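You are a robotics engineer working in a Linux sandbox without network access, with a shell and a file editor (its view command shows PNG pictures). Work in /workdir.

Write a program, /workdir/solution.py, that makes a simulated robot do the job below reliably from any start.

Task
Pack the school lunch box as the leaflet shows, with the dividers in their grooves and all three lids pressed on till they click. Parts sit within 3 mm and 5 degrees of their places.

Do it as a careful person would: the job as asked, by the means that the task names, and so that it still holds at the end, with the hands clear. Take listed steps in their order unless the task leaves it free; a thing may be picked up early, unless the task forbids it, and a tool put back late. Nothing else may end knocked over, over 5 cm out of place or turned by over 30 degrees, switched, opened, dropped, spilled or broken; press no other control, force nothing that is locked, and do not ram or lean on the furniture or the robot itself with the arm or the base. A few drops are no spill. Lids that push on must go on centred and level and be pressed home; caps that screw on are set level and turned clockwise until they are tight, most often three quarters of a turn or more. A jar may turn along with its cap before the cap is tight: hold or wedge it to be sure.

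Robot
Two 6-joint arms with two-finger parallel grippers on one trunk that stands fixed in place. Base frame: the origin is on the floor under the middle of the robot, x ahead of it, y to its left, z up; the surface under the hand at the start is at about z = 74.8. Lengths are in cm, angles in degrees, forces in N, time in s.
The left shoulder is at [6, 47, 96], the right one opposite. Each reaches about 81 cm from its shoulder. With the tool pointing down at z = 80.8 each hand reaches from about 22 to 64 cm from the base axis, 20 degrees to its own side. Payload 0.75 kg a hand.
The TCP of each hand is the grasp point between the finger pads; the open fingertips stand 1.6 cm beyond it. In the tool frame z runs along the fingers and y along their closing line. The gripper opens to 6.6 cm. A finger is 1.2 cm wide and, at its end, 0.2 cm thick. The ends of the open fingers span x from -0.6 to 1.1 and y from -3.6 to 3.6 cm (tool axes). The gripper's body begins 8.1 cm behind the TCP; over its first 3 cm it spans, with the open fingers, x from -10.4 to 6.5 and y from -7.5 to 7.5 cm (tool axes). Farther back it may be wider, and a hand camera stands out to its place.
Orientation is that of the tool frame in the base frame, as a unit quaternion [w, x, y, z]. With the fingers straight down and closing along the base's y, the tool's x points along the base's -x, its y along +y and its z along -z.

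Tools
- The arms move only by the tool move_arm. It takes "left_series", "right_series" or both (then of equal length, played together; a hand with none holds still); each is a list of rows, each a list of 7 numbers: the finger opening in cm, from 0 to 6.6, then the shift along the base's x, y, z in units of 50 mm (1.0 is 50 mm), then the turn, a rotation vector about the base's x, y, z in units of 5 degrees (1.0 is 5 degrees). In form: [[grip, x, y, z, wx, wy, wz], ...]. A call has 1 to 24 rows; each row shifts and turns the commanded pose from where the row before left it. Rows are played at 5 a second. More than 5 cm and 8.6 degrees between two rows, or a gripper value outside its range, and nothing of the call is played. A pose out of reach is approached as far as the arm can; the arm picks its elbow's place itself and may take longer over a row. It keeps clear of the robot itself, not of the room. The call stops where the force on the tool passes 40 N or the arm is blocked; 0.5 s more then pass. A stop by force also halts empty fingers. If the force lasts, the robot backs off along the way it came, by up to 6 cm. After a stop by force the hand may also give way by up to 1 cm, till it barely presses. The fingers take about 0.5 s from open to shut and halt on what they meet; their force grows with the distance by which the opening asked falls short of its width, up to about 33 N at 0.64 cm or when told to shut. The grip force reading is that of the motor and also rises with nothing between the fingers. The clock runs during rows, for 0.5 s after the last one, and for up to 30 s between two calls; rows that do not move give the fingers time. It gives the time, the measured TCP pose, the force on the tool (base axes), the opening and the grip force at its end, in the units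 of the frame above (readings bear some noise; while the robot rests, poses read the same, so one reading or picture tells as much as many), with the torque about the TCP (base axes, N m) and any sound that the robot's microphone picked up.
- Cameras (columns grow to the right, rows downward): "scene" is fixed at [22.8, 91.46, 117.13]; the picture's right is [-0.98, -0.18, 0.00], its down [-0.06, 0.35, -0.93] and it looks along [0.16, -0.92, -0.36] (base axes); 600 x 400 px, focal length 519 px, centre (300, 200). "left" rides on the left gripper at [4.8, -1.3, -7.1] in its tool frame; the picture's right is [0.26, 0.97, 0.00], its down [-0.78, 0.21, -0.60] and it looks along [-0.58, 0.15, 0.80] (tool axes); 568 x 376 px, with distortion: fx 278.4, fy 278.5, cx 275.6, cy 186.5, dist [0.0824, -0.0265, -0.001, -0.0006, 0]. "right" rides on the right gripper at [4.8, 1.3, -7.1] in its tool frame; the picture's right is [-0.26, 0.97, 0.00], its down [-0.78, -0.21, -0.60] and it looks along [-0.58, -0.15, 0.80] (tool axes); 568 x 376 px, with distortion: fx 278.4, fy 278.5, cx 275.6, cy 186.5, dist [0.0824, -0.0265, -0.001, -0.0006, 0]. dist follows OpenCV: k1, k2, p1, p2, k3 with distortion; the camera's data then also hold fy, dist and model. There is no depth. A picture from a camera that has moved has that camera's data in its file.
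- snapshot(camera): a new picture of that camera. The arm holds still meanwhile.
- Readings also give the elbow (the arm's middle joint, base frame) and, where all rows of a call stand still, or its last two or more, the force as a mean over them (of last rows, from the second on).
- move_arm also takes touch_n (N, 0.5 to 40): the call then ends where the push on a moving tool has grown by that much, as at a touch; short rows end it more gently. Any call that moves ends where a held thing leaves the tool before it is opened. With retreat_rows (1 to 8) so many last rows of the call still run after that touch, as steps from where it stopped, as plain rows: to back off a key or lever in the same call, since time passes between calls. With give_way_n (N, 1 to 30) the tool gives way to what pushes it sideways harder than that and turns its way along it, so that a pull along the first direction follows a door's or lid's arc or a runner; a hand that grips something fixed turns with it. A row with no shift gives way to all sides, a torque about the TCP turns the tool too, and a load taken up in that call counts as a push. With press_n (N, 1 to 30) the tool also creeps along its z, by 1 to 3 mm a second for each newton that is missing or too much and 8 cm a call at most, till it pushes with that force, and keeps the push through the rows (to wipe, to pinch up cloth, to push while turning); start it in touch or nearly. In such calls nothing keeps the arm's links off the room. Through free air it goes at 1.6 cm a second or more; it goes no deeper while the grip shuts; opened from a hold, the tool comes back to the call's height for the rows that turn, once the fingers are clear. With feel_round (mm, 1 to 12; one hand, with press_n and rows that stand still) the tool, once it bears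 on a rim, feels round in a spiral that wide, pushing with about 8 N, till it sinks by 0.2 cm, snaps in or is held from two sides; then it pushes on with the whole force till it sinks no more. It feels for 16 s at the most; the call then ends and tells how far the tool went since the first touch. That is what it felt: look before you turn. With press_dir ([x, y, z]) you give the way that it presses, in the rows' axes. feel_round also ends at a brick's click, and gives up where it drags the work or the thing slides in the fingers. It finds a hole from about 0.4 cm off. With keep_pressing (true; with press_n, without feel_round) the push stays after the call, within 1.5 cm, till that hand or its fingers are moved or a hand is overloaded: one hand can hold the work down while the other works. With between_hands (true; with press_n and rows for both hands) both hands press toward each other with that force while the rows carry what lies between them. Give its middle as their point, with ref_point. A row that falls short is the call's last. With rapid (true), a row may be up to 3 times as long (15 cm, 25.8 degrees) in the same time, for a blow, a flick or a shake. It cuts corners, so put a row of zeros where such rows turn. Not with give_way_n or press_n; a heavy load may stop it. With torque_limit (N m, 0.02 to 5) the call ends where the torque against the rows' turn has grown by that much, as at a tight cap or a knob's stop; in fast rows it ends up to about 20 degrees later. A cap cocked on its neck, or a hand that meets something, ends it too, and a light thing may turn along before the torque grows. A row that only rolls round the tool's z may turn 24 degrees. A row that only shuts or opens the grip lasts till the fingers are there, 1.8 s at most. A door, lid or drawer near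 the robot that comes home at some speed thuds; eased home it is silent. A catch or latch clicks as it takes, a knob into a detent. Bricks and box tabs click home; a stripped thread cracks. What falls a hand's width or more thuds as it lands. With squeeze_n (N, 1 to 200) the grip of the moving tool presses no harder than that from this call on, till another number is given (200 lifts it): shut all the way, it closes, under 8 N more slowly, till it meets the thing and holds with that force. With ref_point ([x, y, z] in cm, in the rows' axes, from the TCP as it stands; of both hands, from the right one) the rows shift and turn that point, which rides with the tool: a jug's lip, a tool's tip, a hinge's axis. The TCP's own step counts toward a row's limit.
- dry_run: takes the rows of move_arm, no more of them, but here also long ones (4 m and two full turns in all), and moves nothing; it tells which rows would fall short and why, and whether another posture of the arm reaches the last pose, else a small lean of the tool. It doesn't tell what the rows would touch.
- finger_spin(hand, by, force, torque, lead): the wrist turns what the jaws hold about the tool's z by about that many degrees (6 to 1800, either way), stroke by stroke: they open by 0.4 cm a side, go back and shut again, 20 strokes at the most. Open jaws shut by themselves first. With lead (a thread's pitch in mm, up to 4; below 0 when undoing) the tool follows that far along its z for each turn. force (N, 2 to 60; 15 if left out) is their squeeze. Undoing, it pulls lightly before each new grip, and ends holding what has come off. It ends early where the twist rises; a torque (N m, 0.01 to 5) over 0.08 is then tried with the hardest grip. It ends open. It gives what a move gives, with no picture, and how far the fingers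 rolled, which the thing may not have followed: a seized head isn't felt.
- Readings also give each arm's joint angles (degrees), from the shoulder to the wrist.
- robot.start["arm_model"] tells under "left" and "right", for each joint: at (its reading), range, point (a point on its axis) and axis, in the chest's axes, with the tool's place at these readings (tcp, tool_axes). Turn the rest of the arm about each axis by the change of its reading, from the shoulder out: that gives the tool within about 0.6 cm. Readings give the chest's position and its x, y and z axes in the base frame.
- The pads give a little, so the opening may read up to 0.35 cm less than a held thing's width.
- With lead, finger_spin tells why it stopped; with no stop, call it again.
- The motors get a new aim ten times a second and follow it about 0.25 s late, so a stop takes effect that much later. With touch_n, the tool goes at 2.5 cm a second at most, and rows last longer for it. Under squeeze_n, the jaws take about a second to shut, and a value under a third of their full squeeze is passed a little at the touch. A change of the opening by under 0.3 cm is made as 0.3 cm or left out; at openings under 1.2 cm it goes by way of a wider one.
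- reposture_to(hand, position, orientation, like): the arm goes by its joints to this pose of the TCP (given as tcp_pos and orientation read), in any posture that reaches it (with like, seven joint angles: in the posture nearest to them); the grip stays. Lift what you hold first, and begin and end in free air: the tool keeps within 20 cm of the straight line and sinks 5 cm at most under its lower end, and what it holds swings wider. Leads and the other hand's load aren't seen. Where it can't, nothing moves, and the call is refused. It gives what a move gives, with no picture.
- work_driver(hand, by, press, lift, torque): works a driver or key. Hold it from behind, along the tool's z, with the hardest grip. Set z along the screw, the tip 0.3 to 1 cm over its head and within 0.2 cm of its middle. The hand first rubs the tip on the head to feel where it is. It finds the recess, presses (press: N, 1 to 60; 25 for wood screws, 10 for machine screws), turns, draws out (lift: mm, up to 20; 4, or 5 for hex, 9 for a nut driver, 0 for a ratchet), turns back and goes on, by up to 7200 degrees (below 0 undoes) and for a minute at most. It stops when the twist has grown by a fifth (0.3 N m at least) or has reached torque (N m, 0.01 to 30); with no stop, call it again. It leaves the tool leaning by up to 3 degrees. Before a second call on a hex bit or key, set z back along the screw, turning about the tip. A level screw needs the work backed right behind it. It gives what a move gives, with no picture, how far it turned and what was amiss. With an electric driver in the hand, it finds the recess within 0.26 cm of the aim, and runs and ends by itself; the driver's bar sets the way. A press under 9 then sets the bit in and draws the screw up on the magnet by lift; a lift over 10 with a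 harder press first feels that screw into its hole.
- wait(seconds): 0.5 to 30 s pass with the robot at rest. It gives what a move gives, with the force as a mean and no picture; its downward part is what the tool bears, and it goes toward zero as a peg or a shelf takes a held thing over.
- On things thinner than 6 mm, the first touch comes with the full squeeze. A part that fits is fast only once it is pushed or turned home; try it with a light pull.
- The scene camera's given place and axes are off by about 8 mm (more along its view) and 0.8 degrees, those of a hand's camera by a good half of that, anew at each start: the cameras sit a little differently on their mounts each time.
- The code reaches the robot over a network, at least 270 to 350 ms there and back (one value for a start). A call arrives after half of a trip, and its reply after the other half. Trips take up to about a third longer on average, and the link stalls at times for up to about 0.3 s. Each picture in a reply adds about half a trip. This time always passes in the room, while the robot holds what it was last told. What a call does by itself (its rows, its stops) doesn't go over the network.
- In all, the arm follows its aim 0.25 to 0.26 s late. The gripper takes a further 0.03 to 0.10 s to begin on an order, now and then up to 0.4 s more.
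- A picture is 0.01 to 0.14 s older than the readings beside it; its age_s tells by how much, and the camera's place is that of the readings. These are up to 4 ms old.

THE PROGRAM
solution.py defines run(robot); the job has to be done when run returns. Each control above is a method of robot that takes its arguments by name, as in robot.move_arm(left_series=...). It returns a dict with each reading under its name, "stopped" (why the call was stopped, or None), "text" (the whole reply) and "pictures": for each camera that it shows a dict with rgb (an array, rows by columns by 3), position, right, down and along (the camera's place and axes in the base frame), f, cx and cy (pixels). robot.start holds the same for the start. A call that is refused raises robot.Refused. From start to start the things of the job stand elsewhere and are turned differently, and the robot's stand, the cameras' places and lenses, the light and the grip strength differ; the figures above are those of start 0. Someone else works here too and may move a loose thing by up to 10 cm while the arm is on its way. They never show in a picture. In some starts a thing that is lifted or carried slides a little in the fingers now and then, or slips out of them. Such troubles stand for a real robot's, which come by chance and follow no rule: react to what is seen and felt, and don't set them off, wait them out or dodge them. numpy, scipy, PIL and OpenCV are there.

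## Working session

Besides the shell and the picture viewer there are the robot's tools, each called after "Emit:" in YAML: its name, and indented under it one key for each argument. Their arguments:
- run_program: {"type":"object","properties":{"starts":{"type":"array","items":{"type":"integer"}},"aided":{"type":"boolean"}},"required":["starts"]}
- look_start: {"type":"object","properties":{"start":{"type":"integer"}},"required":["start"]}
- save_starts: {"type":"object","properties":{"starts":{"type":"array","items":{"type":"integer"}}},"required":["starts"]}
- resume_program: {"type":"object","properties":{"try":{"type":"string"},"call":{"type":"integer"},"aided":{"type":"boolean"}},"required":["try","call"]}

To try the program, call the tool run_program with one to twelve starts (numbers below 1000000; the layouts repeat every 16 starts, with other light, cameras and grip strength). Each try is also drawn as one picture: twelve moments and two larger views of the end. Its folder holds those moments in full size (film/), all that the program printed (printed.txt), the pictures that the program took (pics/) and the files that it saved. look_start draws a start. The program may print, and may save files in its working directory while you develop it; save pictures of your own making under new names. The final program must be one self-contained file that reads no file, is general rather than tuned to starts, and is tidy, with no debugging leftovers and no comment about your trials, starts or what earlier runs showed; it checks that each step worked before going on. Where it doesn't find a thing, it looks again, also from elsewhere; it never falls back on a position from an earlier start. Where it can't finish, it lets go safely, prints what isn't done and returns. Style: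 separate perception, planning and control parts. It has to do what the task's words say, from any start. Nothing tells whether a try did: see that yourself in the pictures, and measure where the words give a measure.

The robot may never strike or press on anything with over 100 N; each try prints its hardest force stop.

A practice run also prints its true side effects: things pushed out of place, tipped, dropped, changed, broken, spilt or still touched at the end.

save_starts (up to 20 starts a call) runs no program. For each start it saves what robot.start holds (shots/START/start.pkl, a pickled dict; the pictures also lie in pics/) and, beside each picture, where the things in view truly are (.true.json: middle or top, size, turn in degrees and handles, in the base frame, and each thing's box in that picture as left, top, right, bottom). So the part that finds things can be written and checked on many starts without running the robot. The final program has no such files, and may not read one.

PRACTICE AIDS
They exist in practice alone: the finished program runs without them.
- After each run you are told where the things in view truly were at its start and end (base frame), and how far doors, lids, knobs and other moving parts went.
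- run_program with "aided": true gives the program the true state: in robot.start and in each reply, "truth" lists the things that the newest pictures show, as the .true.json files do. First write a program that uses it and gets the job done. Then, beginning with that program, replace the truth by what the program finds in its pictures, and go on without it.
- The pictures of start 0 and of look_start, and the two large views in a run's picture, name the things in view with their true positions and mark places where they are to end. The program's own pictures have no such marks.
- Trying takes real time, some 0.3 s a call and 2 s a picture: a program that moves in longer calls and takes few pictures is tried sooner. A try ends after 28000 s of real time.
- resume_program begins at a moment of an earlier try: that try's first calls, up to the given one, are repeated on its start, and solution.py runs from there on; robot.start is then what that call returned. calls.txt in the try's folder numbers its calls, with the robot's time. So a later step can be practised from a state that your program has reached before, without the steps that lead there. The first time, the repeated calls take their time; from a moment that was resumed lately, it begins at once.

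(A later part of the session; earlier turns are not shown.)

```bash
cd /workdir && sed -n 1,300p src/g_planning.py
```

```text
# =============================================================================
# Planning: grips, free room and viewpoints
# =============================================================================
REACH = 58.5  # from shoulder to wrist
EXTRA_MOVE = 5.0  # what one more move costs, as against reaching far or leaning the hand
NO_WAY_ON = 35.0  # what it costs if a thing that is set down can't go on to its goal from there
RISE = 7.0  # the arm has to reach this high over any grip, too


class Grip:
    """How a kind is taken: its width, the grip's height on it, and how far the fingertips reach past that.

    Only to be shifted, the thing may be gripped higher by what is to spare.
    Where there is no other way, the fingers may come at its sides askew by some angles."""

    def __init__(self, width, height, depth, opening=OPEN, spots=((0, 0, 0),), squeeze=200, spare=0.0, askew=(0,)):
        self.width, self.height, self.depth, self.opening = width, height, depth, opening
        self.spots, self.squeeze, self.spare, self.askew = spots, squeeze, spare, askew
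        self.release = width + (0.45 if width > 2 else 1.3)


GRIPS = {
    BOX: Grip(0.7, 4.0, 0.6, 3.0, [(7.8, y, 90) for y in (0, 1.8, -1.8, 5.4, -5.4, 8.8, -8.8)]
              + [(x, 10.8, 0) for x in (2, -2, 5.5, -5.5)]),
    LONG_DIVIDER: Grip(0.3, 3.1, 0.6, 2.4, [(x, 0, yaw) for x in (2.2, -2.2, 3.7, -3.7) for yaw in (0, 180)]),
    SHORT_DIVIDER: Grip(0.3, 3.1, 0.6, 2.4),
    FREEZER_BLOCK: Grip(5.4, 1.1, 0.45, 6.4, [(x, 0, 0) for x in (0, -1.5, -3)]),
    SANDWICH: Grip(5.2, 2.0, 0.7, squeeze=4, spare=1.1, askew=(0, 7, -7, 12, -12)),
    MUFFIN: Grip(5.4, 3.0, 0.6, squeeze=4, spare=1.0),
    SATSUMA: Grip(5.4, 1.95, 0.45, squeeze=6, spare=1.3),
    BOX_LID: Grip(1.5, 4.0, 0.5, 4.0),
    **dict.fromkeys((PURPLE_POT, YELLOW_POT), Grip(5.5, 4.2, 0.5, spare=0.5)),
    **dict.fromkeys((CLOSED_PURPLE_POT, CLOSED_YELLOW_POT), Grip(5.7, 5.1, 0.55, spare=0.4)),
    **dict.fromkeys((PURPLE_LID, YELLOW_LID), Grip(5.7, 0.85, 0.45))}


class Goal:
    """Where a thing is to go: a pose on another thing, or in the room."""

    def __init__(self, base, local):
        self.base, self.local = base, local

    @property
    def pose(self):
        return self.base.pose @ self.local if self.base else self.local

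    def turned(self, symmetry):
        return Goal(self.base, self.local @ symmetry)

    def nearest(self, thing):
        """The same goal, turned by that symmetry of a thing which lies nearest to its pose."""
        yaw, period = yaw_of(inverse(self.pose) @ thing.pose), thing.kind.period
        return self.turned(flat_pose(0, 0, 0, yaw - wrap(yaw, period) if period else yaw))

    def miss(self, thing):
        """How far a thing's middle is off sideways and in height, and by what angle it is turned and tilted."""
        local = inverse(self.nearest(thing).pose) @ thing.pose
        shift = local[:3, 3] + (local[:3, 2] - Z) * thing.kind.height / 2
        return np.linalg.norm(shift[:2]), abs(shift[2]), abs(yaw_of(local)), tilt_of(local)

    def ends(self, divider):
        """Where the top corners of a divider are, measured from their places."""
        corners = np.outer([1, -1], X) * divider.kind.wire[:, 0].max() + Z * divider.kind.height
        return apply(inverse(self.nearest(divider).pose) @ divider.pose, corners) - corners

    def seats(self, thing):
        """Whether a thing sits in its grooves, its compartment or on its rim, if not yet exactly."""
        sideways, height, _, tilt = self.miss(thing)
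        if thing.kind in DIVIDERS:
            return (np.abs(self.ends(thing)) < (0.6, 0.35, 0.35)).all()
        if thing.kind in LIDS:
            return sideways < 0.35 and height + 0.6 * thing.kind.radius * tilt * DEG < 0.6
        return sideways < 1.3 and height < 0.5 and tilt < 8


class Slot(Goal):
    """A divider's goal and the way there: one corner goes first and feels for the wall, which lines up the other.

    The corner pushes straight away from the box's middle, so that the box slides along and doesn't turn."""
    RIM = BOX.height - BOX_FLOOR

    def __init__(self, box, local, kind):
        super().__init__(box, local)
        middle = inverse(local)[:2, 3]
        self.half, self.aside = kind.wire[:, 0].max(), 0.0
        self.lead = np.sign(local[0, 0]) if kind is LONG_DIVIDER else -np.sign(middle[0])
        self.outward = np.array([self.lead, -middle[1] / self.half, 0])

    def tipped(self, drop, past, depth):
        """The leading edge hangs so much lower than the middle; it is that far past its place where it crosses
        the rim, and that deep under it."""
        corner = (self.lead * (self.half + min(past, 0)), self.aside, self.RIM) + max(past, 0) * self.outward
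        return pose(corner, about_y(self.lead * drop / self.half / DEG)) @ pose((-self.lead * self.half, 0, -depth))

    @property
    def entry(self):
        return self.tipped(0.65, -0.2, -0.6)


class Grasp:
    """A way to move a thing: the tool's pose on it, after turning the thing's frame by one of its symmetries."""

    def __init__(self, cost, side, hold, opening, first_turn, last_turn):
        self.cost, self.side, self.hold, self.opening = cost, side, hold, opening
        self.first_turn, self.last_turn = first_turn, last_turn

    def tool_on(self, thing):
        return thing.pose @ self.first_turn @ self.hold


def lean_cost(lean):
    return (lean / (25 if lean > 0 else 18)) ** 2


def reach_cost(reach):
    return np.where(reach < REACH, (np.maximum(reach - 50, 0) / 4) ** 2, np.inf)


def posture_cost(side, tool, rise=RISE):
    """What it costs an arm to be at a pose and to rise from there: its reach, and how near its joints are to their stops."""
    joints, risen = joints_for(side, tool), shifted(tool, Z * rise)
    if not within_range(joints, 12):
        return np.inf
    above = joints_for(side, risen) if rise else joints
    if not within_range(above, 8) or np.abs(above - joints).max() > 50:
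        return np.inf
    cramped = (max(joints[2] - 136, 0) / 6) ** 2 + (max(24 - joints[4], 0) / 6) ** 2
    return float(reach_cost(max(stretch(side, tool), stretch(side, risen)))) + 0.5 * (joints[5] / 120) ** 2 + cramped


def within_reach(side, tool):
    """Whether an arm can get to a pose at all, without the margins that a plan keeps."""
    return stretch(side, shifted(tool, Z * 4)) < REACH + 1.4 and within_range(joints_for(side, tool), 5)


@functools.lru_cache(maxsize=None)
def holds(kind):
    """The tool's poses on a kind, their costs, and the turns that leave the kind as it was."""
    grip, poses, costs = GRIPS[kind], [], []
    for (x, y, yaw), lean, askew in itertools.product(grip.spots, range(-25, 46, 5), grip.askew):
        rotation = turn(X * askew) @ leaning(yaw, lean)
        poses.append(pose((x, y, grip.height) - rotation @ (FINGERTIP - Z * grip.depth), rotation))
        off_centre = (0.3 if kind is FREEZER_BLOCK else 0.05) * (y if yaw == 90 else x) ** 2
        costs.append(lean_cost(lean) + off_centre + abs(askew))
    turns = [flat_pose(0, 0, 0, yaw) for yaw in range(0, 360, kind.period or 15)]
    return np.array(poses), np.array(costs), np.array(turns)


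def reach_costs(kind, side, poses):
    """A quick estimate that leaves out obstacles: the cost of each hold on a thing at each pose."""
    tools, _, turns = holds(kind)
    wrists = np.einsum("tij,hj->thi", turns, [np.r_[wrist_of(tool), 1] for tool in tools])
    arms = np.einsum("pij,thj->pthi", np.reshape(poses, (-1, 4, 4))[:, :3], wrists) - SHOULDERS[side]
    return reach_cost(np.linalg.norm(arms + Z * RISE, axis=-1).min(1) + 0.3)


def direct_costs(kind, start, goals):
    """A quick estimate of what it costs one hand to bring a thing from a pose to each of some others."""
    return np.min([holds(kind)[1] + reach_costs(kind, side, start) + reach_costs(kind, side, goals)
                   for side in SIDES], axis=(0, 2))


def handling_costs(kind, poses):
    """A quick estimate of what it costs the better hand to grip a thing at each of some poses."""
    return np.min([holds(kind)[1] + reach_costs(kind, side, poses) for side in SIDES], axis=(0, 2))


def transfer_costs(kind, start, goals, handover=4.0):
    """Like direct_costs, but a thing that stands by itself may be set down on the way for the other hand."""
    relayed = EXTRA_MOVE + handover + min(handling_costs(kind, start)[0], 10) + handling_costs(kind, goals)
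    return np.minimum(direct_costs(kind, start, goals), np.inf if kind in DIVIDERS else relayed)


def gripper(opening):
    return fingers(opening) + PALM


def chair_back(mat, sign):
    """The room that a chair may take which is pushed in at the table's end beyond a mat."""
    inner = MAT_HALF[1] + 6
    corners = [(x, sign * y, z) for x in (-8, 60) for y, z in [(inner, 0), (inner + 7, 27), (60, 27), (60, 0)]]
    return Solid(apply(mat.pose, corners))


class Obstacles:
    """The table, the things on it, whatever stands behind and beside them, and the posts under the shoulders."""
    PALM_WIRE = np.vstack([solid.wire(3.0) for solid in PALM])

    def __init__(self, scene, without=()):
        things = [thing for thing in scene.known() + scene.mats
                  if thing.sightings and thing not in without and not scene.holder(thing)]
        self.points = np.vstack([apply(thing.pose, thing.kind.wire) for thing in things] + [np.zeros((0, 3))])
        self.solids = [(inverse(thing.pose), solid) for thing in things for solid in thing.kind.body]
        self.far_edge = scene.far_edge
        self.chairs = [chair_back(mat, sign) for mat, sign in zip(scene.mats, (1, -1)) if mat.sightings]

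    def clearance(self, tool, opening, enough=1.0):
        """The least room round the gripper, up to what is enough."""
        solids = gripper(opening)
        corners = apply(tool, np.vstack([solid.corners for solid in solids]))
        heights = corners[:, 2] - TABLE
        room = min(enough, heights.min(), (self.far_edge + 2 + heights / 2 - corners[:, 0]).min())
        hull = np.r_[corners, apply(tool, self.PALM_WIRE)]
        for chair in self.chairs:
            room = min(room, chair.distance(hull).min() - 1.2)
        for shoulder in SHOULDERS.values():
            room = min(room, np.linalg.norm(np.maximum(hull - shoulder, (-np.inf, -np.inf, 0)), axis=1).min() - 9.5)
        points = apply(inverse(tool), self.points)
        points = points[(np.abs(points[:, :2]) < (13, 9)).all(1) & (points[:, 2] < 3)]
        pairs = [(solid, points) for solid in solids]
        pairs += [(solid, apply(to_thing, corners[heights < 10])) for to_thing, solid in self.solids]
        for solid, points in pairs:
            near = points[((points - solid.middle) ** 2).sum(1) < (solid.radius + enough) ** 2]
            if len(near):
                room = min(room, solid.distance(near).min())
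        return room

    def drop(self, tool, opening):
        """How far above a pose the fingers have to stay to be clear."""
        height = 0.0
        while height < 6:
            room = self.clearance(shifted(tool, Z * height), opening, 0.2)
            if room > 0.04:
                return height
            height += max(0.1, -room)
        return np.inf


def cheapest(costs, extra, limit):
    """The least sum of a listed cost and a further one that is slow to reckon, and its index."""
    best = (limit, None)
    for index in np.argsort(costs):
        if costs[index] >= best[0]:
            break
        best = min(best, (costs[index] + extra(index), index), key=lambda entry: entry[0])
    return best if best[1] is not None else (np.inf, None)


def room_cost(room):
    return ((0.8 - min(room, 0.8)) / 0.3) ** 2 if room > 0.05 else np.inf


def fall_cost(height):
    return 3 * height if height < 3.3 else np.inf


def retry_cost(thing, tool):
    """A grip that was tried at this very place has not got the thing away from there."""
    return 3 * sum((np.array(gap(tool, tried)) < (2.5, 12)).all() for tried in thing.grips_tried)


def plan_grasp(scene, thing, start, goal, without=()):
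    """The cheapest grasp that takes a thing from one pose to another, or None."""
    grip, (tools, costs, turns) = GRIPS[thing.kind], holds(thing.kind)
    obstacles, stops = Obstacles(scene, [thing, *without]), [(goal, RISE)]
    if thing.kind in DIVIDERS:
        stops.append((goal @ Slot(scene.box, inverse(scene.box.pose) @ goal, thing.kind).entry, 0))
    best = Grasp(np.inf, None, None, None, None, None)
    for side in scene.free_sides():
        bounds = costs + reach_costs(thing.kind, side, [start, goal]).sum(0)
        for index in np.argsort(bounds):
            if bounds[index] >= best.cost:
                break
            firsts, lasts = start @ turns @ tools[index], goal @ turns @ tools[index]
            first, first_turn = cheapest([posture_cost(side, tool) for tool in firsts], lambda k: room_cost(
                obstacles.clearance(firsts[k], grip.opening) + 0.4 * (grip.height < 1.5)
            ) + retry_cost(thing, firsts[k]), best.cost - costs[index])
            if first_turn is None:
                continue
            postures = [max(posture_cost(side, stop @ turned @ tools[index], rise) for stop, rise in stops)
                        for turned in turns]
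            last, last_turn = cheapest(postures, lambda k: fall_cost(
                obstacles.drop(lasts[k], grip.release)), best.cost - costs[index] - first)
            if costs[index] + first + last < best.cost:
                best = Grasp(costs[index] + first + last, side, tools[index], grip.opening,
                             turns[first_turn], turns[last_turn])
    return best if best.side else None


def plan_shift(scene, thing, goal):
    """The cheapest grasp, as high on a thing as the walls round it demand, that shifts it a little; or None."""
    grip, (tools, costs, turns) = GRIPS[thing.kind], holds(thing.kind)
    obstacles = Obstacles(scene, [thing])
    grasps = [Grasp(cost + posture_cost(side, thing.pose @ turned @ tool) + tightness, side, tool,
                    min(grip.width + play, OPEN), turned, turned)
              for side in scene.free_sides() for tool, cost in zip(tools, costs) for turned in turns
              for play, tightness in ((0.9, 0), (0.55, 2), (0.25, 6))]

    def height(grasp):
        return max(obstacles.drop(grasp.tool_on(thing), grasp.opening),
                   obstacles.drop(goal @ grasp.last_turn @ grasp.hold, min(grip.release, grasp.opening)))

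    _, index = cheapest([grasp.cost for grasp in grasps], lambda k: np.interp(
        height(grasps[k]), [0, grip.spare + 0.01], [0, 3], right=np.inf), np.inf)
    if index is None:
        return None
    grasps[index].hold = shifted(grasps[index].hold, Z * height(grasps[index]))
    return grasps[index]
```

```bash
cd /workdir && sed -n 300,553p src/g_planning.py; cat dev/trace.py dev/build.sh dev/sum.sh dev/fin.py dev/ed.py
```

```text
    return grasps[index]


def plan_drag(scene, goal):
    """The cheapest pinch on a wall by which to drag the box along its cleared lane to a goal, or None."""
    tools, costs, turns = holds(BOX)
    box, opening = scene.box, GRIPS[BOX].opening
    cleared = [box] + in_the_way(scene, lane(box, goal))
    before, after = Obstacles(scene, cleared), Obstacles(scene, cleared + scene.packed())
    grasps = [Grasp(cost + posture_cost(side, box.pose @ turned @ tool) + posture_cost(side, goal @ turned @ tool),
                    side, tool, opening, turned, turned)
              for side in scene.free_sides() for tool, cost in zip(tools, costs) for turned in turns]
    _, index = cheapest([grasp.cost for grasp in grasps], lambda k: room_cost(min(
        before.clearance(grasps[k].tool_on(box), opening),
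        after.clearance(goal @ grasps[k].first_turn @ grasps[k].hold, opening))), np.inf)
    return None if index is None else grasps[index]


def plan_touch(scene, point, without):
    """The side and pose in which shut fingers best press down on a point, or None."""
    obstacles, options = Obstacles(scene, without), []
    for side, yaw, lean in itertools.product(scene.free_sides(), range(0, 360, 15), range(0, 46, 5)):
        rotation = leaning(yaw, lean)
        options.append((side, pose(point - rotation @ (FINGERTIP + 0.5 * X * min(lean / 5, 1)), rotation), lean))
    _, index = cheapest([posture_cost(side, tool) + lean_cost(lean) for side, tool, lean in options],
                        lambda k: room_cost(obstacles.clearance(options[k][1], 0) + 0.5), np.inf)
    return None if index is None else options[index][:2]


class FloorPlan:
    """A map of how far each spot is from the edges of the table and of the mats, and from other things."""
    CELL, CORNER, SHAPE = 0.25, np.array([0.0, -90.0]), (400, 720)

    def __init__(self, scene, footprints=(), with_edges=True):
        free = np.zeros(self.SHAPE, np.uint8)
        mats = [apply(mat.pose, MAT.foot) for mat in scene.mats]
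        sideways = np.vstack(mats)[:, 1]
        low, high = self.cells([(scene.near_edge, sideways.min()), (scene.far_edge, sideways.max())])
        free[low[0]:high[0], low[1]:high[1]] = 1
        cv2.polylines(free, [self.hull(points) for points in mats], True, 0)
        free |= not with_edges
        for points in footprints:
            cv2.fillConvexPoly(free, self.hull(points), 0)
        self.room = cv2.distanceTransform(free, cv2.DIST_L2, 5) * self.CELL

    def cells(self, points):
        cells = np.round((np.asarray(points)[..., :2] - self.CORNER) / self.CELL).astype(np.int32)
        return np.clip(cells, 0, np.array(self.SHAPE, np.int32) - 1)

    def hull(self, points):
        return cv2.convexHull(np.ascontiguousarray(self.cells(points)[:, ::-1]))

    def margins(self, kind, poses):
        """The least room round a kind at each of some poses."""
        rim = kind.wire[np.unique(np.round(kind.wire[:, :2] / 0.7), axis=0, return_index=True)[1]]
        cells = self.cells(np.einsum("pij,nj->pni", poses[:, :2, :3], rim) + poses[:, None, :2, 3])
        return self.room[cells[..., 0], cells[..., 1]].min(1)


def footprint(kind, *poses, margin=0.0):
    """Points whose hull covers a thing on its way over some poses."""
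    points = np.vstack([apply(at, kind.wire) for at in poses])
    points = cv2.convexHull(points[:, :2].astype(np.float32))[:, 0]
    return (points[:, None] + ring(margin, 0, 8)[:, :2]).reshape(-1, 2)


def overlap(first, second):
    hulls = [cv2.convexHull(points.astype(np.float32)) for points in (first, second)]
    return cv2.intersectConvexConvex(*hulls)[0] > 0


def in_the_way(scene, area):
    """The things outside the box that stand in an area."""
    return [thing for thing in scene.parts if thing.sightings and not thing.parent
            and thing.kind not in DIVIDERS + (BOX_LID,) and overlap(footprint(thing.kind, thing.pose), area)]


def lane(box, goal):
    """The area that the box needs on its way to a goal, with room for a finger."""
    return footprint(BOX, box.pose, goal, margin=1.2)


def table_spots(scene):
    return np.array(list(itertools.product(np.arange(scene.near_edge + 3, scene.far_edge - 3), np.arange(-60, 60))))


def handover_costs(scene, stations):
    """For each pose of the box, what it costs both hands to reach the best spot that it leaves free."""
    floor, spots = FloorPlan(scene), table_spots(scene)
    spots = spots[floor.room[tuple(floor.cells(spots).T)] > 3.5]
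    places = np.c_[spots, scene.ground(SANDWICH, spots)]
    poses, costs = np.array([pose(place) for place in places]), holds(SATSUMA)[1]
    costs = sum((np.where(costs > 1.5, np.inf, costs) + reach_costs(SATSUMA, side, poses)).min(1) for side in SIDES)
    free = [(np.abs(apply(inverse(station), places)[:, :2]) > (12.8, 15.8)).any(1) for station in stations]
    return np.minimum(np.where(free, costs, np.inf).min(1), NO_WAY_ON)


def task_costs(scene, tasks, stations):
    """For each pose of the box, what some tasks cost: (kind, its poses now, its place in the box)."""
    costs, handover = np.zeros(len(stations)), handover_costs(scene, stations)
    for kind, starts, local in tasks:
        places, weight = [local], 1
        if kind in DIVIDERS:
            places, weight = [local, shifted(local @ Slot(scene.box, local, kind).entry, Z * -RISE)], 1.5
        costs += weight * np.minimum(np.min([np.max([transfer_costs(kind, start, stations @ place, handover)
                                                     for place in places], 0) for start in starts], 0), 100)
    return costs


def plan_station(scene, work, shunned):
    """Where the box best stands, given a function that tells what the work to come costs at each of some poses."""
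    box, yaw = scene.box, np.mean([yaw_of(mat.pose) for mat in scene.mats])
    places = itertools.product(np.arange(scene.near_edge + 9, scene.near_edge + 22), box.place[1] + np.arange(-16, 17))
    poses = np.array([flat_pose(x, y, TABLE, yaw) for x, y in places])
    poses = np.r_[[box.pose], poses[FloorPlan(scene).margins(BOX, poses) > 0.7]]
    costs = np.r_[0, np.full(len(poses) - 1, EXTRA_MOVE)] + work(poses)
    for at in shunned:
        costs += 100 * (np.linalg.norm(poses[:, :3, 3] - at[:3, 3], axis=1) < 3)

    def effort(index):
        if index and plan_drag(scene, poses[index]) is None:
            return np.inf
        return EXTRA_MOVE * len(in_the_way(scene, lane(box, poses[index]))) if index else 0

    return poses[cheapest(costs, effort, np.inf)[1]]


def plan_rest(scene, thing, goal, keep_free, without=(), gone=(), no_way_on=NO_WAY_ON):
    """The best free spot on a thing's way to a goal: the cost of both legs, the spot and the first grasp.

    Some things may be left out of account altogether, and others as gone by the second leg,
    which never costs more than having no way on."""
    kind, spots = thing.kind, table_spots(scene)
    turns = [flat_pose(0, 0, 0, yaw) for yaw in (range(-90, 90, 15) if kind.period else [0])]
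    others = [footprint(other.kind, other.pose) for other in scene.known() if other not in [thing, *without]]
    floor = FloorPlan(scene, keep_free + others)
    spots = spots[floor.room[tuple(floor.cells(spots).T)] > GRIPS[kind].width / 2]
    poses = np.array([shifted(turned, place) for place in np.c_[spots, scene.ground(kind, spots)] for turned in turns])
    poses = poses[floor.margins(kind, poses) > 0.8] if len(poses) else poses
    best = (np.inf, None, None)
    if not len(poses):
        return best
    crowding = np.maximum(3.5 - FloorPlan(scene, others, False).margins(kind, poses), 0) ** 2 / 2
    costs = direct_costs(kind, thing.pose, poses) + np.minimum(direct_costs(kind, goal, poses), no_way_on) + crowding
    costs += 0.03 * np.linalg.norm(poses[:, :3, 3] - thing.place, axis=1)
    for _ in range(20):
        index = np.argmin(costs)
        if costs[index] >= best[0]:
            break
        first = plan_grasp(scene, thing, thing.pose, poses[index], without=without)
        if first:
            second = plan_grasp(scene, thing, poses[index], goal, without=[*without, *gone])
            cost = first.cost + min(second.cost if second else np.inf, no_way_on) + crowding[index]
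            best = min(best, (cost, poses[index], first), key=lambda plan: plan[0])
        alike = np.abs(wrap(np.arctan2(poses[:, 1, 0], poses[:, 0, 0]) / DEG - yaw_of(poses[index]), 180)) < 40
        costs[alike & (np.linalg.norm(poses[:, :3, 3] - poses[index, :3, 3], axis=1) < 2.5)] = np.inf
    return best


def plan_draw(thing):
    """The point on a flat thing's top by which to draw it toward the nearer arm, and how far."""
    toward = toward_shoulder(min(SIDES, key=lambda side: np.linalg.norm(SHOULDERS[side] - thing.place)), thing.place)
    along = np.sign(thing.pose[:3, 0] @ toward) * 0.65 * thing.kind.wire[:, 0].max()
    return np.array([along, 0, thing.kind.height]), 8 * toward


def skeleton(side, tool):
    """Points along an arm from its elbow to its fingers."""
    _, points, _ = chain(side, joints_for(side, tool))
    return np.vstack([np.linspace(points[2], points[3], 8), np.linspace(points[3], tool[:3, 3] - 8 * tool[:3, 2], 4)])


def arms_apart(side, tool, other_side, other):
    """Whether two arms keep well clear of each other."""
    bones = np.linalg.norm(skeleton(side, tool)[:, None] - skeleton(other_side, other), axis=-1).min()
    if bones < 13 or bones > 32:
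        return bones > 32
    solids = gripper(OPEN)
    corners = np.vstack([solid.corners for solid in solids])
    return all(solid.distance(apply(inverse(a) @ b, corners)).min() > 4
               for a, b in ((tool, other), (other, tool)) for solid in solids)


def viewpoint(hand, target, distance, swing, lean, row=130):
    """The tool's pose from which its camera shows a target in a row of the picture, between the fingers."""
    toward = target - SHOULDERS[hand.side]
    rotation = leaning(np.arctan2(toward[1], toward[0]) / DEG + swing * (1 if hand.side == "left" else -1), lean)
    ray = np.array([0, (row - 186) / 278, 1])
    return pose(target - rotation @ apply(hand.camera.local, ray / np.linalg.norm(ray) * distance), rotation)


def plan_views(scene, middle, near=None):
    """One side, tool pose and target after another, to see all the table round a middle from several places.

    What lies near a given place counts for more, and so do things that have seldom been seen."""
    cells = middle + np.array(list(itertools.product(range(-20, 14, 3), range(-48, 49, 3), [2])))
    targets = middle + np.array(list(itertools.product(range(-18, 10, 9), range(-45, 46, 9), [2])))
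    options, cameras, costs, sights = [], [], [], []
    hands = [scene.hands[side] for side in scene.free_sides()]
    for hand, target, swing, lean in itertools.product(hands, targets, range(-120, 121, 30), (-10, 5, 20)):
        tool = viewpoint(hand, target, 33, swing, lean, 160)
        camera = tool @ hand.camera.local
        if abs(camera[1, 3] - middle[1]) < 50 and posture_cost(hand.side, tool, 0) < 4:
            ahead = apply(inverse(camera), cells)
            distances, rays = np.linalg.norm(ahead, axis=1), ahead / np.maximum(ahead[:, 2:], 1)
            shown = (np.abs(rays[:, :2]) < (0.85, 0.55)).all(1) & (ahead[:, 2] > 5)
            shown &= ~hidden(rays, np.inf, [(hand.camera.local, fingers(OPEN))])
            sights.append(shown * np.minimum((camera[2, 3] - TABLE) * 40 / distances ** 2, 1) ** 2)
            options.append((hand.side, tool, target))
            cameras.append(camera[:3, 3])
            costs.append(0.03 * posture_cost(hand.side, tool, 0) + (swing / 300) ** 2)
    sights, worth, wants = np.array(sights), 1 - np.array(costs), np.ones(len(cells))

    def close_to(place, width):
        return np.exp(-((cells - place)[:, :2] ** 2).sum(1) / (2 * width ** 2))

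    if near is not None:
        wants += 40 * close_to(near, 8)
    for _ in range(28):
        doubts = sum(close_to(thing.place, 3) for thing in scene.known() if thing.sightings < 3)
        best = np.argmax(sights @ (wants + doubts) * worth)
        yield options[best]
        wants *= 1 - 0.65 * sights[best]
        worth = worth * np.interp(np.linalg.norm(cameras - cameras[best], axis=1), [3, 12], [0, 1])


def plan_park(hand):
    """Where a hand is out of the other's way; what it holds stays upright."""
    side, tool = hand.side, hand.tool.pose
    sign = np.sign(SHOULDERS[side][1])
    if not hand.held:
        return pose((30, 38 * sign, 103), leaning(-20 * sign, 0))
    rotation = about_z(-20 * sign - joints_for(side, tool)[0]) @ tool[:3, :3]
    return pose(SHOULDERS[side] + (30, -11 * sign, 20) + HAND * rotation[:, 2], rotation)


def plan_post(scene, hand, worker, targets):
    """The pose from which an idle hand best watches the other one work at some points, or None."""
    target, best = targets.mean(0), (np.inf, None)
    busy = [shifted(worker.tool.pose, Z * rise) for rise in (-5, 0, RISE)]
    obstacles = Obstacles(scene)
    for distance, swing, lean in itertools.product(range(24, 41, 4), range(-75, 76, 25), (0, 12, 24, 36)):
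        tool = viewpoint(hand, target, distance, swing, lean)
        cost = distance / 6 + posture_cost(hand.side, tool, 0) / 2 + ((lean - 24) / 20) ** 2
        if cost >= best[0] or tool[2, 3] < TABLE + 12 or obstacles.clearance(tool, OPEN, 2) < 2:
            continue
        camera = tool @ hand.camera.local
        ahead = apply(inverse(camera), targets)
        rays = ahead / ahead[:, 2:]
        cost += 6 * hidden(rays, ahead[:, 2] - 0.3, [(inverse(busy[1]) @ camera, gripper(worker.opening))]).mean()
        cost += 20 * (np.abs(rays[:, :2]) > (0.9, 0.6)).any(1).mean()
        if cost < best[0] and all(arms_apart(hand.side, tool, worker.side, other) for other in busy):
            best = (cost, tool)
    return best[1]


# ---------------------------------------------------------------- development tracing
import pickle, time, traceback, resource
np.set_printoptions(precision=2, suppress=True, linewidth=200)
class Trace:
    NAMES={'lunch box':'teal lunch box','sandwich':'sandwich quarter','purple pot':'purple snack pot','yellow pot':'yellow snack pot','muffin':'chocolate muffin','box lid':'lunch box lid','closed purple pot':'purple snack pot','closed yellow pot':'yellow snack pot'}
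    def __init__(s): s.f=open('notes.txt','w'); s.truth={}; s.log=[]; s.t=0; s.calls=0; s.depth=0; s.t0=time.time(); s.npic=0; s.scene=None
    def note(s,*a): print(f'{s.calls:4d} {s.t:5.0f}'+' '*s.depth,*a,file=s.f); s.f.flush()
    def take(s,r):
        names={t['name'] for t in r.get('truth',[])}
        for n in names: s.truth[n]=[t for t in r['truth'] if t['name']==n]
    def true(s,thing):
        ts=s.truth.get(s.NAMES.get(thing.kind.name,thing.kind.name))
        return min(ts,key=lambda t:np.linalg.norm(np.array(t['centre'])-thing.middle)) if ts else None
    def rel(s,thing):
        t=s.true(thing); b=s.true(s.scene.box)
        if not t or not b: return ''
        B=flat_pose(*b['centre'][:2],74.8,b['yaw']+90)
        if thing is s.scene.box: return f"true {t['centre'][:2]} {t['yaw']+90:.0f} est {thing.place[:2]} {yaw_of(thing.pose):.1f}"
        L=inverse(s.scene.box.pose)@thing.pose
        return f"true {apply(inverse(B),t['centre'])} foot {t['foot_top_z'][0]-74.8:.1f} y{t['yaw']:.0f} t{t['tilt']} est {apply(inverse(s.scene.box.pose),thing.middle)} y{yaw_of(L):.1f} t{tilt_of(L):.1f}"
TR=Trace(); note=TR.note
class Spy:
    def __init__(s,robot): s.r=robot; s.start=robot.start; s.Refused=robot.Refused; TR.take(robot.start)
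    def __getattr__(s,name):
        def call(**kw):
            r=getattr(s.r,name)(**kw); TR.calls+=name!='snapshot'; TR.t=r.get('t',TR.t); TR.take(r)
            if name=='snapshot': TR.npic+=1
            else:
                x=[l for l in r['text'].split('\n') if not l.startswith(('t:','left_','right_','chest','stops so','left joints allow','right joints allow')) and l.strip()]
                if x: note('REPLY',' | '.join(x)[:330])
            return r
        return call
def short(v):
    if isinstance(v,Thing): return v.kind.name
    if isinstance(v,(Arm,Hand)): return v.side
    if isinstance(v,Grasp): y,l=yaw_and_lean(v.hold); return f'<{v.side} c{v.cost:.1f} at{v.hold[:2,3]} y{y:.0f} l{-l[1]:.0f} t{yaw_of(v.first_turn):.0f},{yaw_of(v.last_turn):.0f}>'
    if isinstance(v,Goal): return f'goal{v.local[:3,3]}'
    if isinstance(v,np.ndarray) and v.shape==(4,4): return f'P{v[:3,3]}'
    if isinstance(v,(list,tuple)): return '['+','.join(short(x) for x in v[:6])+']'
    if isinstance(v,(Scene,View)): return ''
    return str(v)[:60]
def traced(owner,name,after=None,head=True):
    f=owner[name] if isinstance(owner,dict) else getattr(owner,name); skip=0 if isinstance(owner,dict) else 1
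    def g(*a,**k):
        if head: note(name,*[short(x) for x in a[skip:]]); TR.depth+=1
        try: r=f(*a,**k)
        except Exception as e:
            if head: TR.depth-=1; note('!!',name,repr(e)[:200])
            raise
        if head: TR.depth-=1
        if after: after(r,*a,**k)
        return r
    if isinstance(owner,dict): owner[name]=g
    else: setattr(owner,name,g)
def _view(r,s,arm):
    _fits.clear()
    sc=s.scene; TR.scene=sc; d=r.picture.data
    TR.log.append(dict(side=arm.side,call=TR.calls,c={**d,'rgb':None},warmth=arm.hand.warmth,cam=arm.hand.camera.pose,
        tools={k:(h.tool.pose,h.opening) for k,h in sc.hands.items()},things=[(t.kind.name,t.pose,t.sightings) for t in sc.things],truth=dict(TR.truth),mats=[m.pose for m in sc.mats]))
    with open('log.pkls','ab') as f: pickle.dump(TR.log[-1],f)
    TR.log[-1]=dict(side=arm.side)
traced(Mover,'view',_view,False)
_fits=[]
def _fit(r,*a,**k): _fits.append(r)
traced(View,'fit',_fit,False)
def _track(r,s,view,thing):
    f=_fits[-1] if len(_fits)==1 else max(_fits[-3:],key=lambda f:f.matched); n=len(_fits); _fits.clear()
    if r is False or (r is None and f.expected>=(20 if f.visible>.2 else 55)) or (r and s.holder(thing)):
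        note(f'  #{len(TR.log)-1}',TR.log[-1]['side'][0],thing.kind.name,r,f'{f.matched}/{f.expected} v{f.visible:.2f}',TR.rel(thing) if r else '')
traced(Scene,'track',_track,False)
def _adopt(r,s,view,thing,c): _fits.clear(); note(f'  #{len(TR.log)-1} adopt',thing.kind.name,f'm{max(x[0] for x in c):.2f}',thing.place,f'y{yaw_of(thing.pose):.0f} t{tilt_of(thing.pose):.0f}',(TR.true(thing) or {}).get('centre',''))
traced(Scene,'adopt',_adopt,False)
traced(Scene,'locate_fingers',lambda r,s,h,p:note('fingers',r,step_of(inverse(camera_mount(h.side))@h.camera.local)),False)
traced(TableMap,'mat',lambda r,*a:note('mat',r[0][:2,3],'%.0f %.2f'%(yaw_of(r[0]),r[1])),False)
traced(Scene,'settle_mats',lambda r,s,m:note('mats',r,'edges %.1f %.1f'%(s.near_edge,s.far_edge),[t['centre'] for n in ('white draining board','grey snack board') for t in TR.truth.get(n,[])]),False)
def _go(r,s,target,*a,**k):
    e=(s.pose-target)[:3,3]
    if np.abs(e).max()>.3: note('  go',s.side,'err',e,s.reply[s.side+'_ft_force'])
traced(Arm,'go',_go,False)
traced(Arm,'set_grip',lambda r,s,w,*a,**k:note('  grip',s.side,w,'->',s.hand.opening,s.reply[s.side+'_finger_force']) if w==0 else None,False)
traced(Arm,'push',lambda r,s,f:note('  push',f,s.pose[:3,3]),False)
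traced(Arm,'anchor')
for n in ('take','set_down','slot_in','drag','shift','slide','press'): traced(Handler,n)
traced(Handler,'servo',lambda r,s,arm,goal,off,*a:note('  servo',step_of(inverse(goal.pose@off)@arm.hand.held.pose)),False)
traced(Handler,'seat')
_ends=Goal.ends
def ends(s,d):
    r=_ends(s,d)
    if TR.scene.holder(d): note('  ends',r.ravel(),TR.rel(d))
    return r
Goal.ends=ends
_let_go=Handler.let_go
def let_go(s,arm,goal,fall):
    t=arm.hand.held
    if goal.base: s.mover.view(arm) if DEVLOOK else 0; note('LETGO',t.kind.name,'fall %.2f'%fall,TR.rel(t))
    _let_go(s,arm,goal,fall)
Handler.let_go=let_go; DEVLOOK=True
traced(Handler,'inspect',lambda r,s,t:note('INSPECT',t.kind.name,TR.rel(t)),False)
traced(Surveyor,'calibrate',lambda r,s,arm:note('offsets',arm.hand.flange.offsets,'w%.2f'%arm.hand.warmth,TR.rel(s.scene.box)))
def _census(ts):
    out=[]; b=TR.true(TR.scene.box)
    for t in ts:
        x=TR.true(t) if t.sightings else None
        if not x or not b: out.append((t.kind.name,t.sightings)); continue
        e=t.middle-x['centre']-np.r_[TR.scene.box.place[:2]-b['centre'][:2],0]
        if t.sightings<3 or np.linalg.norm(e[:2])>1.1 or abs(e[2])>.4 or abs(tilt_of(t.pose)-x['tilt'])>5: out.append((t.kind.name,t.sightings,str(e),round(tilt_of(t.pose)),x['tilt']))
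    note('found',len(TR.log),out)
traced(Surveyor,'look_for',lambda r,s,ts,*a,**k:_census(ts))
traced(Surveyor,'begin',lambda r,s:_census(s.scene.parts),False)
traced(Job,'pack',lambda r,s,st:note('DONE',st.thing.kind.name,TR.rel(st.thing)),False)
for n in ('move_to','put_back'): traced(Job,n)
_print=print
def print(*a,**k):
    if 'file' not in k: note('PRINT',*a)
    if 'file' in k or not str(a[0]).startswith('Going on'): _print(*a,**k)
_run=run
def run(robot):
    try: _run(Spy(robot))
    except Exception: note(traceback.format_exc()); _print('CRASH',traceback.format_exc()[-600:])
    finally:
        note('END real',round(time.time()-TR.t0),'cpu',round(time.process_time()),'pictures',TR.npic,'MB',resource.getrusage(resource.RUSAGE_SELF).ru_maxrss//1024); pickle.dump(TR.moves,open('moves.pkl','wb'))
TR.moves=[]
_follow=Arm.follow
def follow(s,path,pace=3.5,free=True,**k):
    rec=dict(side=s.side,call=TR.calls,start=s.hand.flange.readings.copy(),target=s.hand.readings_for(path[-1]),terms=s.joints.terms.copy(),free=free,pace=pace,held=s.hand.held and s.hand.held.kind.name)
    play=s.play
    def p(commands,**o): rec['commands']=np.array([joints_for(s.side,c) for c in commands]); return play(commands,**o)
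    s.play=p
    try: r=_follow(s,path,pace,free,**k)
    finally: del s.play
    rec.update(end=s.hand.flange.readings.copy(),stopped=r,force=s.reply[s.side+'_ft_force']); TR.moves.append(rec); return r
Arm.follow=follow
#!/bin/bash
cd /workdir
cat src/*.py dev/trace.py "$@" > solution.py && python3 -m py_compile solution.py && rm -rf __pycache__
#!/bin/bash
# summary of a batch
for d in /workdir/runs/$1_*; do echo "== ${d##*/} $(grep END $d/notes.txt | cut -c1-60)"; grep -E "PRINT|found|REPLY|Traceback|Error|anchor" $d/notes.txt | grep -v "heard: snap" | cut -c1-${2:-170} | awk '{k=$0; $1="";$2=""; if(c[$0]++<2) print k}' | head -${3:-14}; done
exec(open('/workdir/dev/u1.py').read())
import glob
G={'freezer block':[(0,0)],'sandwich quarter':[(3.5,0),(-3.5,0)],'purple snack pot':[(3.83,7.13)],'yellow snack pot':[(-3.83,7.13)],'chocolate muffin':[(3.83,-7.13)],'satsuma':[(-3.83,-7.13)],'lunch box lid':[(0,0)]}
for f in sorted(glob.glob(f'/workdir/runs/{sys.argv[1]}*')):
    L=readlog(f[14:]); T=L[-1]['truth']
    if not T: continue
    out=[]
    for n,gs in G.items():
        last=next((s for s in L[::-1] if n in s['truth']),None)
        # box truth at the time when this thing's truth last changed
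        k=len(L)-1
        while k and L[k-1]['truth'].get(n) is not None and L[k-1]['truth'][n]==L[k]['truth'][n]: k-=1
        b=L[k]['truth']['teal lunch box'][0]; B=flat_pose(*b['centre'][:2],74.8,b['yaw']+90)
        for t in T.get(n,[]):
            p=apply(inverse(B),t['centre']); e=min((p[:2]-g for g in gs),key=np.linalg.norm)
            out.append(f"{n.split()[0][:4]} {np.linalg.norm(e):.2f}"+(f"/{wrap(t['yaw']-b['yaw'],90):.0f}" if n[:4] in('free','sand') else '')+(f"t{t['tilt']}" if t['tilt']>2 else ''))
    print(f[14:],' '.join(out))
def sub(path, old, new, count=1):
    path='/workdir/src/'+[f for f in __import__('os').listdir('/workdir/src') if f.startswith(path)][0]
    s=open(path).read()
    assert s.count(old)>=1, (path, old)
    assert count!=1 or s.count(old)==1, (path, old, s.count(old))
    open(path,'w').write(s.replace(old,new))
def cut(path, start, end, new=''):
    path='/workdir/src/'+[f for f in __import__('os').listdir('/workdir/src') if f.startswith(path)][0]
    s=open(path).read(); assert s.count(start)==1,(start,s.count(start)); a=s.index(start); b=s.index(end,a+1) if end else len(s)
    open(path,'w').write(s[:a]+new+s[b:])
```

```bash
cd /workdir && grep -hE "(INSPECT|LETGO) (box lid)" runs/019_*/notes.txt | cut -c1-170 | head -50; echo; grep -hE "INSPECT (purple pot lid|yellow pot lid)" runs/019_*/notes.txt | cut -c1-170 | head -44
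```

```text
 695  2212  LETGO box lid fall 0.00 true [0.  0.  6.6] foot 3.9 y-90 t1 est [-0.04  0.04  6.58] y-90.1 t0.1
 702  2237 INSPECT box lid true [0.  0.1 6.4] foot 3.9 y-90 t0 est [-0.14 -0.05  6.39] y-90.0 t0.4
 717  2279 INSPECT box lid true [0.  0.  6.3] foot 3.8 y-90 t0 est [-0.17 -0.06  6.31] y-90.1 t0.9
 472  1670  LETGO box lid fall 0.00 true [ 0.1 -0.   6.7] foot 4.0 y-89 t1 est [-0.01  0.07  6.58] y-89.8 t2.0
 479  1695 INSPECT box lid true [ 0.1 -0.   6.4] foot 3.9 y-89 t0 est [-0.05  0.12  6.42] y-90.3 t0.1
 499  1747 INSPECT box lid true [0.  0.  6.3] foot 3.8 y-89 t0 est [-0.07  0.07  6.26] y-90.3 t0.0
 618  2218  LETGO box lid fall 0.00 true [0.  0.  6.6] foot 3.8 y-89 t1 est [-0.02 -0.13  6.67] y-90.3 t0.1
 625  2243 INSPECT box lid true [0.  0.  6.4] foot 3.9 y-89 t0 est [ 0.01 -0.12  6.41] y-90.0 t0.4
 642  2290 INSPECT box lid true [0.  0.  6.3] foot 3.8 y-89 t0 est [-0.02 -0.14  6.35] y-90.0 t0.4
 512  1804  LETGO box lid fall 0.00 true [0.  0.  6.5] foot 3.9 y-89 t0 est [-0.03  0.05  6.43] y-90.0 t0.8
 520  1830 INSPECT box lid true [0.  0.  6.4] foot 3.9 y-89 t0 est [-0.04  0.11  6.43] y-90.2 t0.4
 536  1875 INSPECT box lid true [ 0.  -0.   6.3] foot 3.8 y-89 t0 est [-0.08  0.05  6.46] y-90.2 t0.6
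 647  2021  LETGO box lid fall 0.00 true [0.3  0.01 6.9 ] foot 4.3 y-91 t1 est [-0.03 -0.05  6.62] y-89.8 t0.4
 654  2046 INSPECT box lid true [0.3  0.01 6.8 ] foot 3.8 y-91 t2 est [-0.07 -0.1   6.44] y-90.1 t0.6
 670  2090 INSPECT box lid true [0.  0.  6.3] foot 3.8 y-91 t0 est [-0.04 -0.06  6.3 ] y-89.9 t0.7
 530  1817  LETGO box lid fall 0.00 true [0.  0.  6.5] foot 3.8 y-89 t1 est [ 0.02 -0.09  6.5 ] y-89.9 t0.2
 537  1838 INSPECT box lid true [ 0.1 -0.   6.4] foot 3.9 y-89 t0 est [-0.02 -0.05  6.45] y-90.1 t0.4
 555  1885 INSPECT box lid true [0.  0.  6.3] foot 3.8 y-89 t0 est [-0.08  0.05  6.39] y-90.1 t0.4
 599  2272  LETGO box lid fall 0.00 true [ 0.1 -0.   6.5] foot 3.9 y-88 t0 est [-0.08 -0.14  6.5 ] y-90.0 t0.3
 605  2293 INSPECT box lid true [ 0.1 -0.   6.4] foot 3.9 y-88 t0 est [-0.01 -0.1   6.38] y-90.1 t0.4
 624  2344 INSPECT box lid true [0.  0.  6.3] foot 3.8 y-88 t0 est [-0.06 -0.06  6.27] y-90.1 t0.5
 552  1955  LETGO box lid fall 0.00 true [ 0.1 -0.   6.6] foot 4.0 y-89 t0 est [0.05 0.02 6.52] y-89.6 t0.2
 559  1980 INSPECT box lid true [ 0.1 -0.   6.4] foot 3.9 y-89 t0 est [ 0.08 -0.04  6.39] y-89.7 t0.2
 575  2024 INSPECT box lid true [ 0.  -0.   6.3] foot 3.8 y-89 t0 est [ 0.05 -0.01  6.27] y-89.7 t0.3
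 603  2311  LETGO box lid fall 0.00 true [ 0.3 -0.1  6.9] foot 4.3 y-89 t1 est [ 0.15 -0.08  6.84] y-89.4 t0.4
 609  2331 INSPECT box lid true [0.3 0.  6.8] foot 3.9 y-89 t2 est [0.36 0.04 6.44] y-89.7 t1.2
 622  2370  LETGO box lid fall 0.00 true [ 0.  -0.1  6.7] foot 4.1 y-90 t0 est [-0.05 -0.    6.56] y90.1 t0.1
 629  2396 INSPECT box lid true [0.  0.  6.4] foot 3.9 y-89 t0 est [ 0.07 -0.08  6.37] y90.0 t0.6
 644  2436 INSPECT box lid true [0.  0.  6.3] foot 3.8 y-90 t0 est [ 0.04 -0.19  6.27] y90.0 t1.2

 498  1597 INSPECT purple pot lid true [4.  7.1 5.5] foot 4.9 y-61 t0 est [3.95 7.2  5.51] y-29.5 t0.6
 514  1636 INSPECT purple pot lid true [3.7 7.3 5.4] foot 4.8 y-61 t0 est [3.71 7.34 5.37] y-29.5 t1.0
 574  1811 INSPECT yellow pot lid true [-3.7  7.2  5.5] foot 4.9 y-14 t0 est [-3.8   7.25  5.47] y-15.2 t0.6
 586  1842 INSPECT yellow pot lid true [-3.8  7.3  5.4] foot 4.8 y-14 t0 est [-3.92  7.32  5.37] y-15.1 t0.7
 329  1167 INSPECT purple pot lid true [3.95 7.07 5.5 ] foot 4.9 y2 t0 est [3.9  7.09 5.45] y60.1 t0.3
 343  1208 INSPECT purple pot lid true [3.86 7.27 5.4 ] foot 4.8 y2 t0 est [3.84 7.21 5.43] y60.0 t0.6
 367  1296 INSPECT yellow pot lid true [-3.76  7.04  5.5 ] foot 4.9 y-72 t0 est [-3.88  7.01  5.52] y60.3 t0.3
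 381  1338 INSPECT yellow pot lid true [-3.86  7.04  5.4 ] foot 4.8 y-71 t0 est [-3.91  7.06  5.42] y60.2 t0.7
 384  1411 INSPECT purple pot lid true [3.92 6.83 5.5 ] foot 4.9 y-7 t0 est [3.9  6.94 5.47] y59.5 t0.5
 400  1457 INSPECT purple pot lid true [3.83 7.43 5.4 ] foot 4.8 y-6 t0 est [3.72 7.44 5.45] y59.5 t0.9
 444  1602 INSPECT yellow pot lid true [-3.48  7.06  5.5 ] foot 4.9 y-14 t0 est [-3.61  7.09  5.48] y60.2 t0.3
 461  1650 INSPECT yellow pot lid true [-3.48  7.16  5.4 ] foot 4.8 y-14 t0 est [-3.62  7.18  5.41] y60.3 t0.5
 325  1175 INSPECT purple pot lid true [3.82 7.03 5.5 ] foot 4.9 y-83 t0 est [3.84 7.03 5.48] y45.0 t0.6
 341  1220 INSPECT purple pot lid true [3.63 7.44 5.4 ] foot 4.8 y-83 t0 est [3.57 7.41 5.39] y45.0 t1.0
 386  1366 INSPECT yellow pot lid true [-3.68  7.07  5.5 ] foot 4.9 y2 t0 est [-3.81  7.    5.51] y60.0 t0.5
 400  1406 INSPECT yellow pot lid true [-3.87  7.27  5.4 ] foot 4.8 y2 t0 est [-3.97  7.21  5.42] y60.0 t0.7
 474  1468 INSPECT purple pot lid true [3.68 7.17 5.5 ] foot 4.9 y-45 t0 est [3.66 7.16 5.48] y-30.1 t0.5
 487  1498 INSPECT purple pot lid true [3.57 7.26 5.4 ] foot 4.8 y-45 t0 est [3.53 7.23 5.38] y-30.1 t0.9
 541  1654 INSPECT yellow pot lid true [-3.83  7.13  5.5 ] foot 4.9 y-1 t0 est [-3.94  7.12  5.47] y-14.7 t0.6
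 552  1681 INSPECT yellow pot lid true [-3.93  7.13  5.4 ] foot 4.8 y-1 t0 est [-4.    7.13  5.35] y-14.8 t1.0
 361  1240 INSPECT purple pot lid true [3.93 7.13 5.5 ] foot 4.9 y-15 t0 est [3.97 7.1  5.46] y60.0 t0.5
 374  1278 INSPECT purple pot lid true [3.93 7.23 5.4 ] foot 4.8 y-15 t0 est [3.96 7.25 5.42] y60.0 t0.8
 420  1424 INSPECT yellow pot lid true [-3.88  7.07  5.5 ] foot 4.9 y46 t0 est [-3.85  7.12  5.5 ] y59.8 t0.3
 436  1468 INSPECT yellow pot lid true [-3.88  7.17  5.5 ] foot 4.9 y46 t0 est [-3.93  7.22  5.49] y59.7 t1.0
 423  1668 INSPECT purple pot lid true [3.95 7.17 5.5 ] foot 4.9 y2 t0 est [3.99 7.08 5.51] y60.3 t0.1
 441  1718 INSPECT purple pot lid true [3.86 7.37 5.4 ] foot 4.8 y2 t0 est [3.91 7.28 5.49] y60.5 t0.5
 488  1869 INSPECT yellow pot lid true [-3.96  6.94  5.5 ] foot 4.9 y-75 t0 est [-3.97  6.97  5.5 ] y59.7 t0.7
 505  1917 INSPECT yellow pot lid true [-3.86  7.04  5.4 ] foot 4.8 y-75 t0 est [-3.98  7.04  5.41] y59.6 t1.0
 365  1309 INSPECT purple pot lid true [4.23 7.23 5.5 ] foot 4.9 y0 t0 est [4.14 7.18 5.48] y60.0 t0.1
 380  1353 INSPECT purple pot lid true [3.93 7.53 5.4 ] foot 4.8 y0 t0 est [3.94 7.45 5.45] y60.1 t0.1
 422  1493 INSPECT yellow pot lid true [-3.58  7.06  5.5 ] foot 4.9 y-12 t0 est [-3.62  7.03  5.51] y59.2 t0.9
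 438  1538 INSPECT yellow pot lid true [-3.48  7.16  5.5 ] foot 4.9 y-12 t0 est [-3.63  7.13  5.53] y59.1 t1.0
 451  1783 INSPECT purple pot lid true [3.9 7.3 5.5] foot 4.9 y1 t0 est [3.92 7.19 5.52] y60.4 t0.2
 464  1822 INSPECT purple pot lid true [3.9 7.3 5.4] foot 4.8 y1 t0 est [3.89 7.24 5.53] y60.5 t0.9
 490  1913 INSPECT yellow pot lid true [-3.8  7.1  5.5] foot 4.9 y-58 t0 est [-3.78  7.04  5.42] y60.6 t0.6
 506  1957 INSPECT yellow pot lid true [-3.8  7.1  5.4] foot 4.8 y-58 t0 est [-3.86  7.12  5.42] y60.7 t0.8
```

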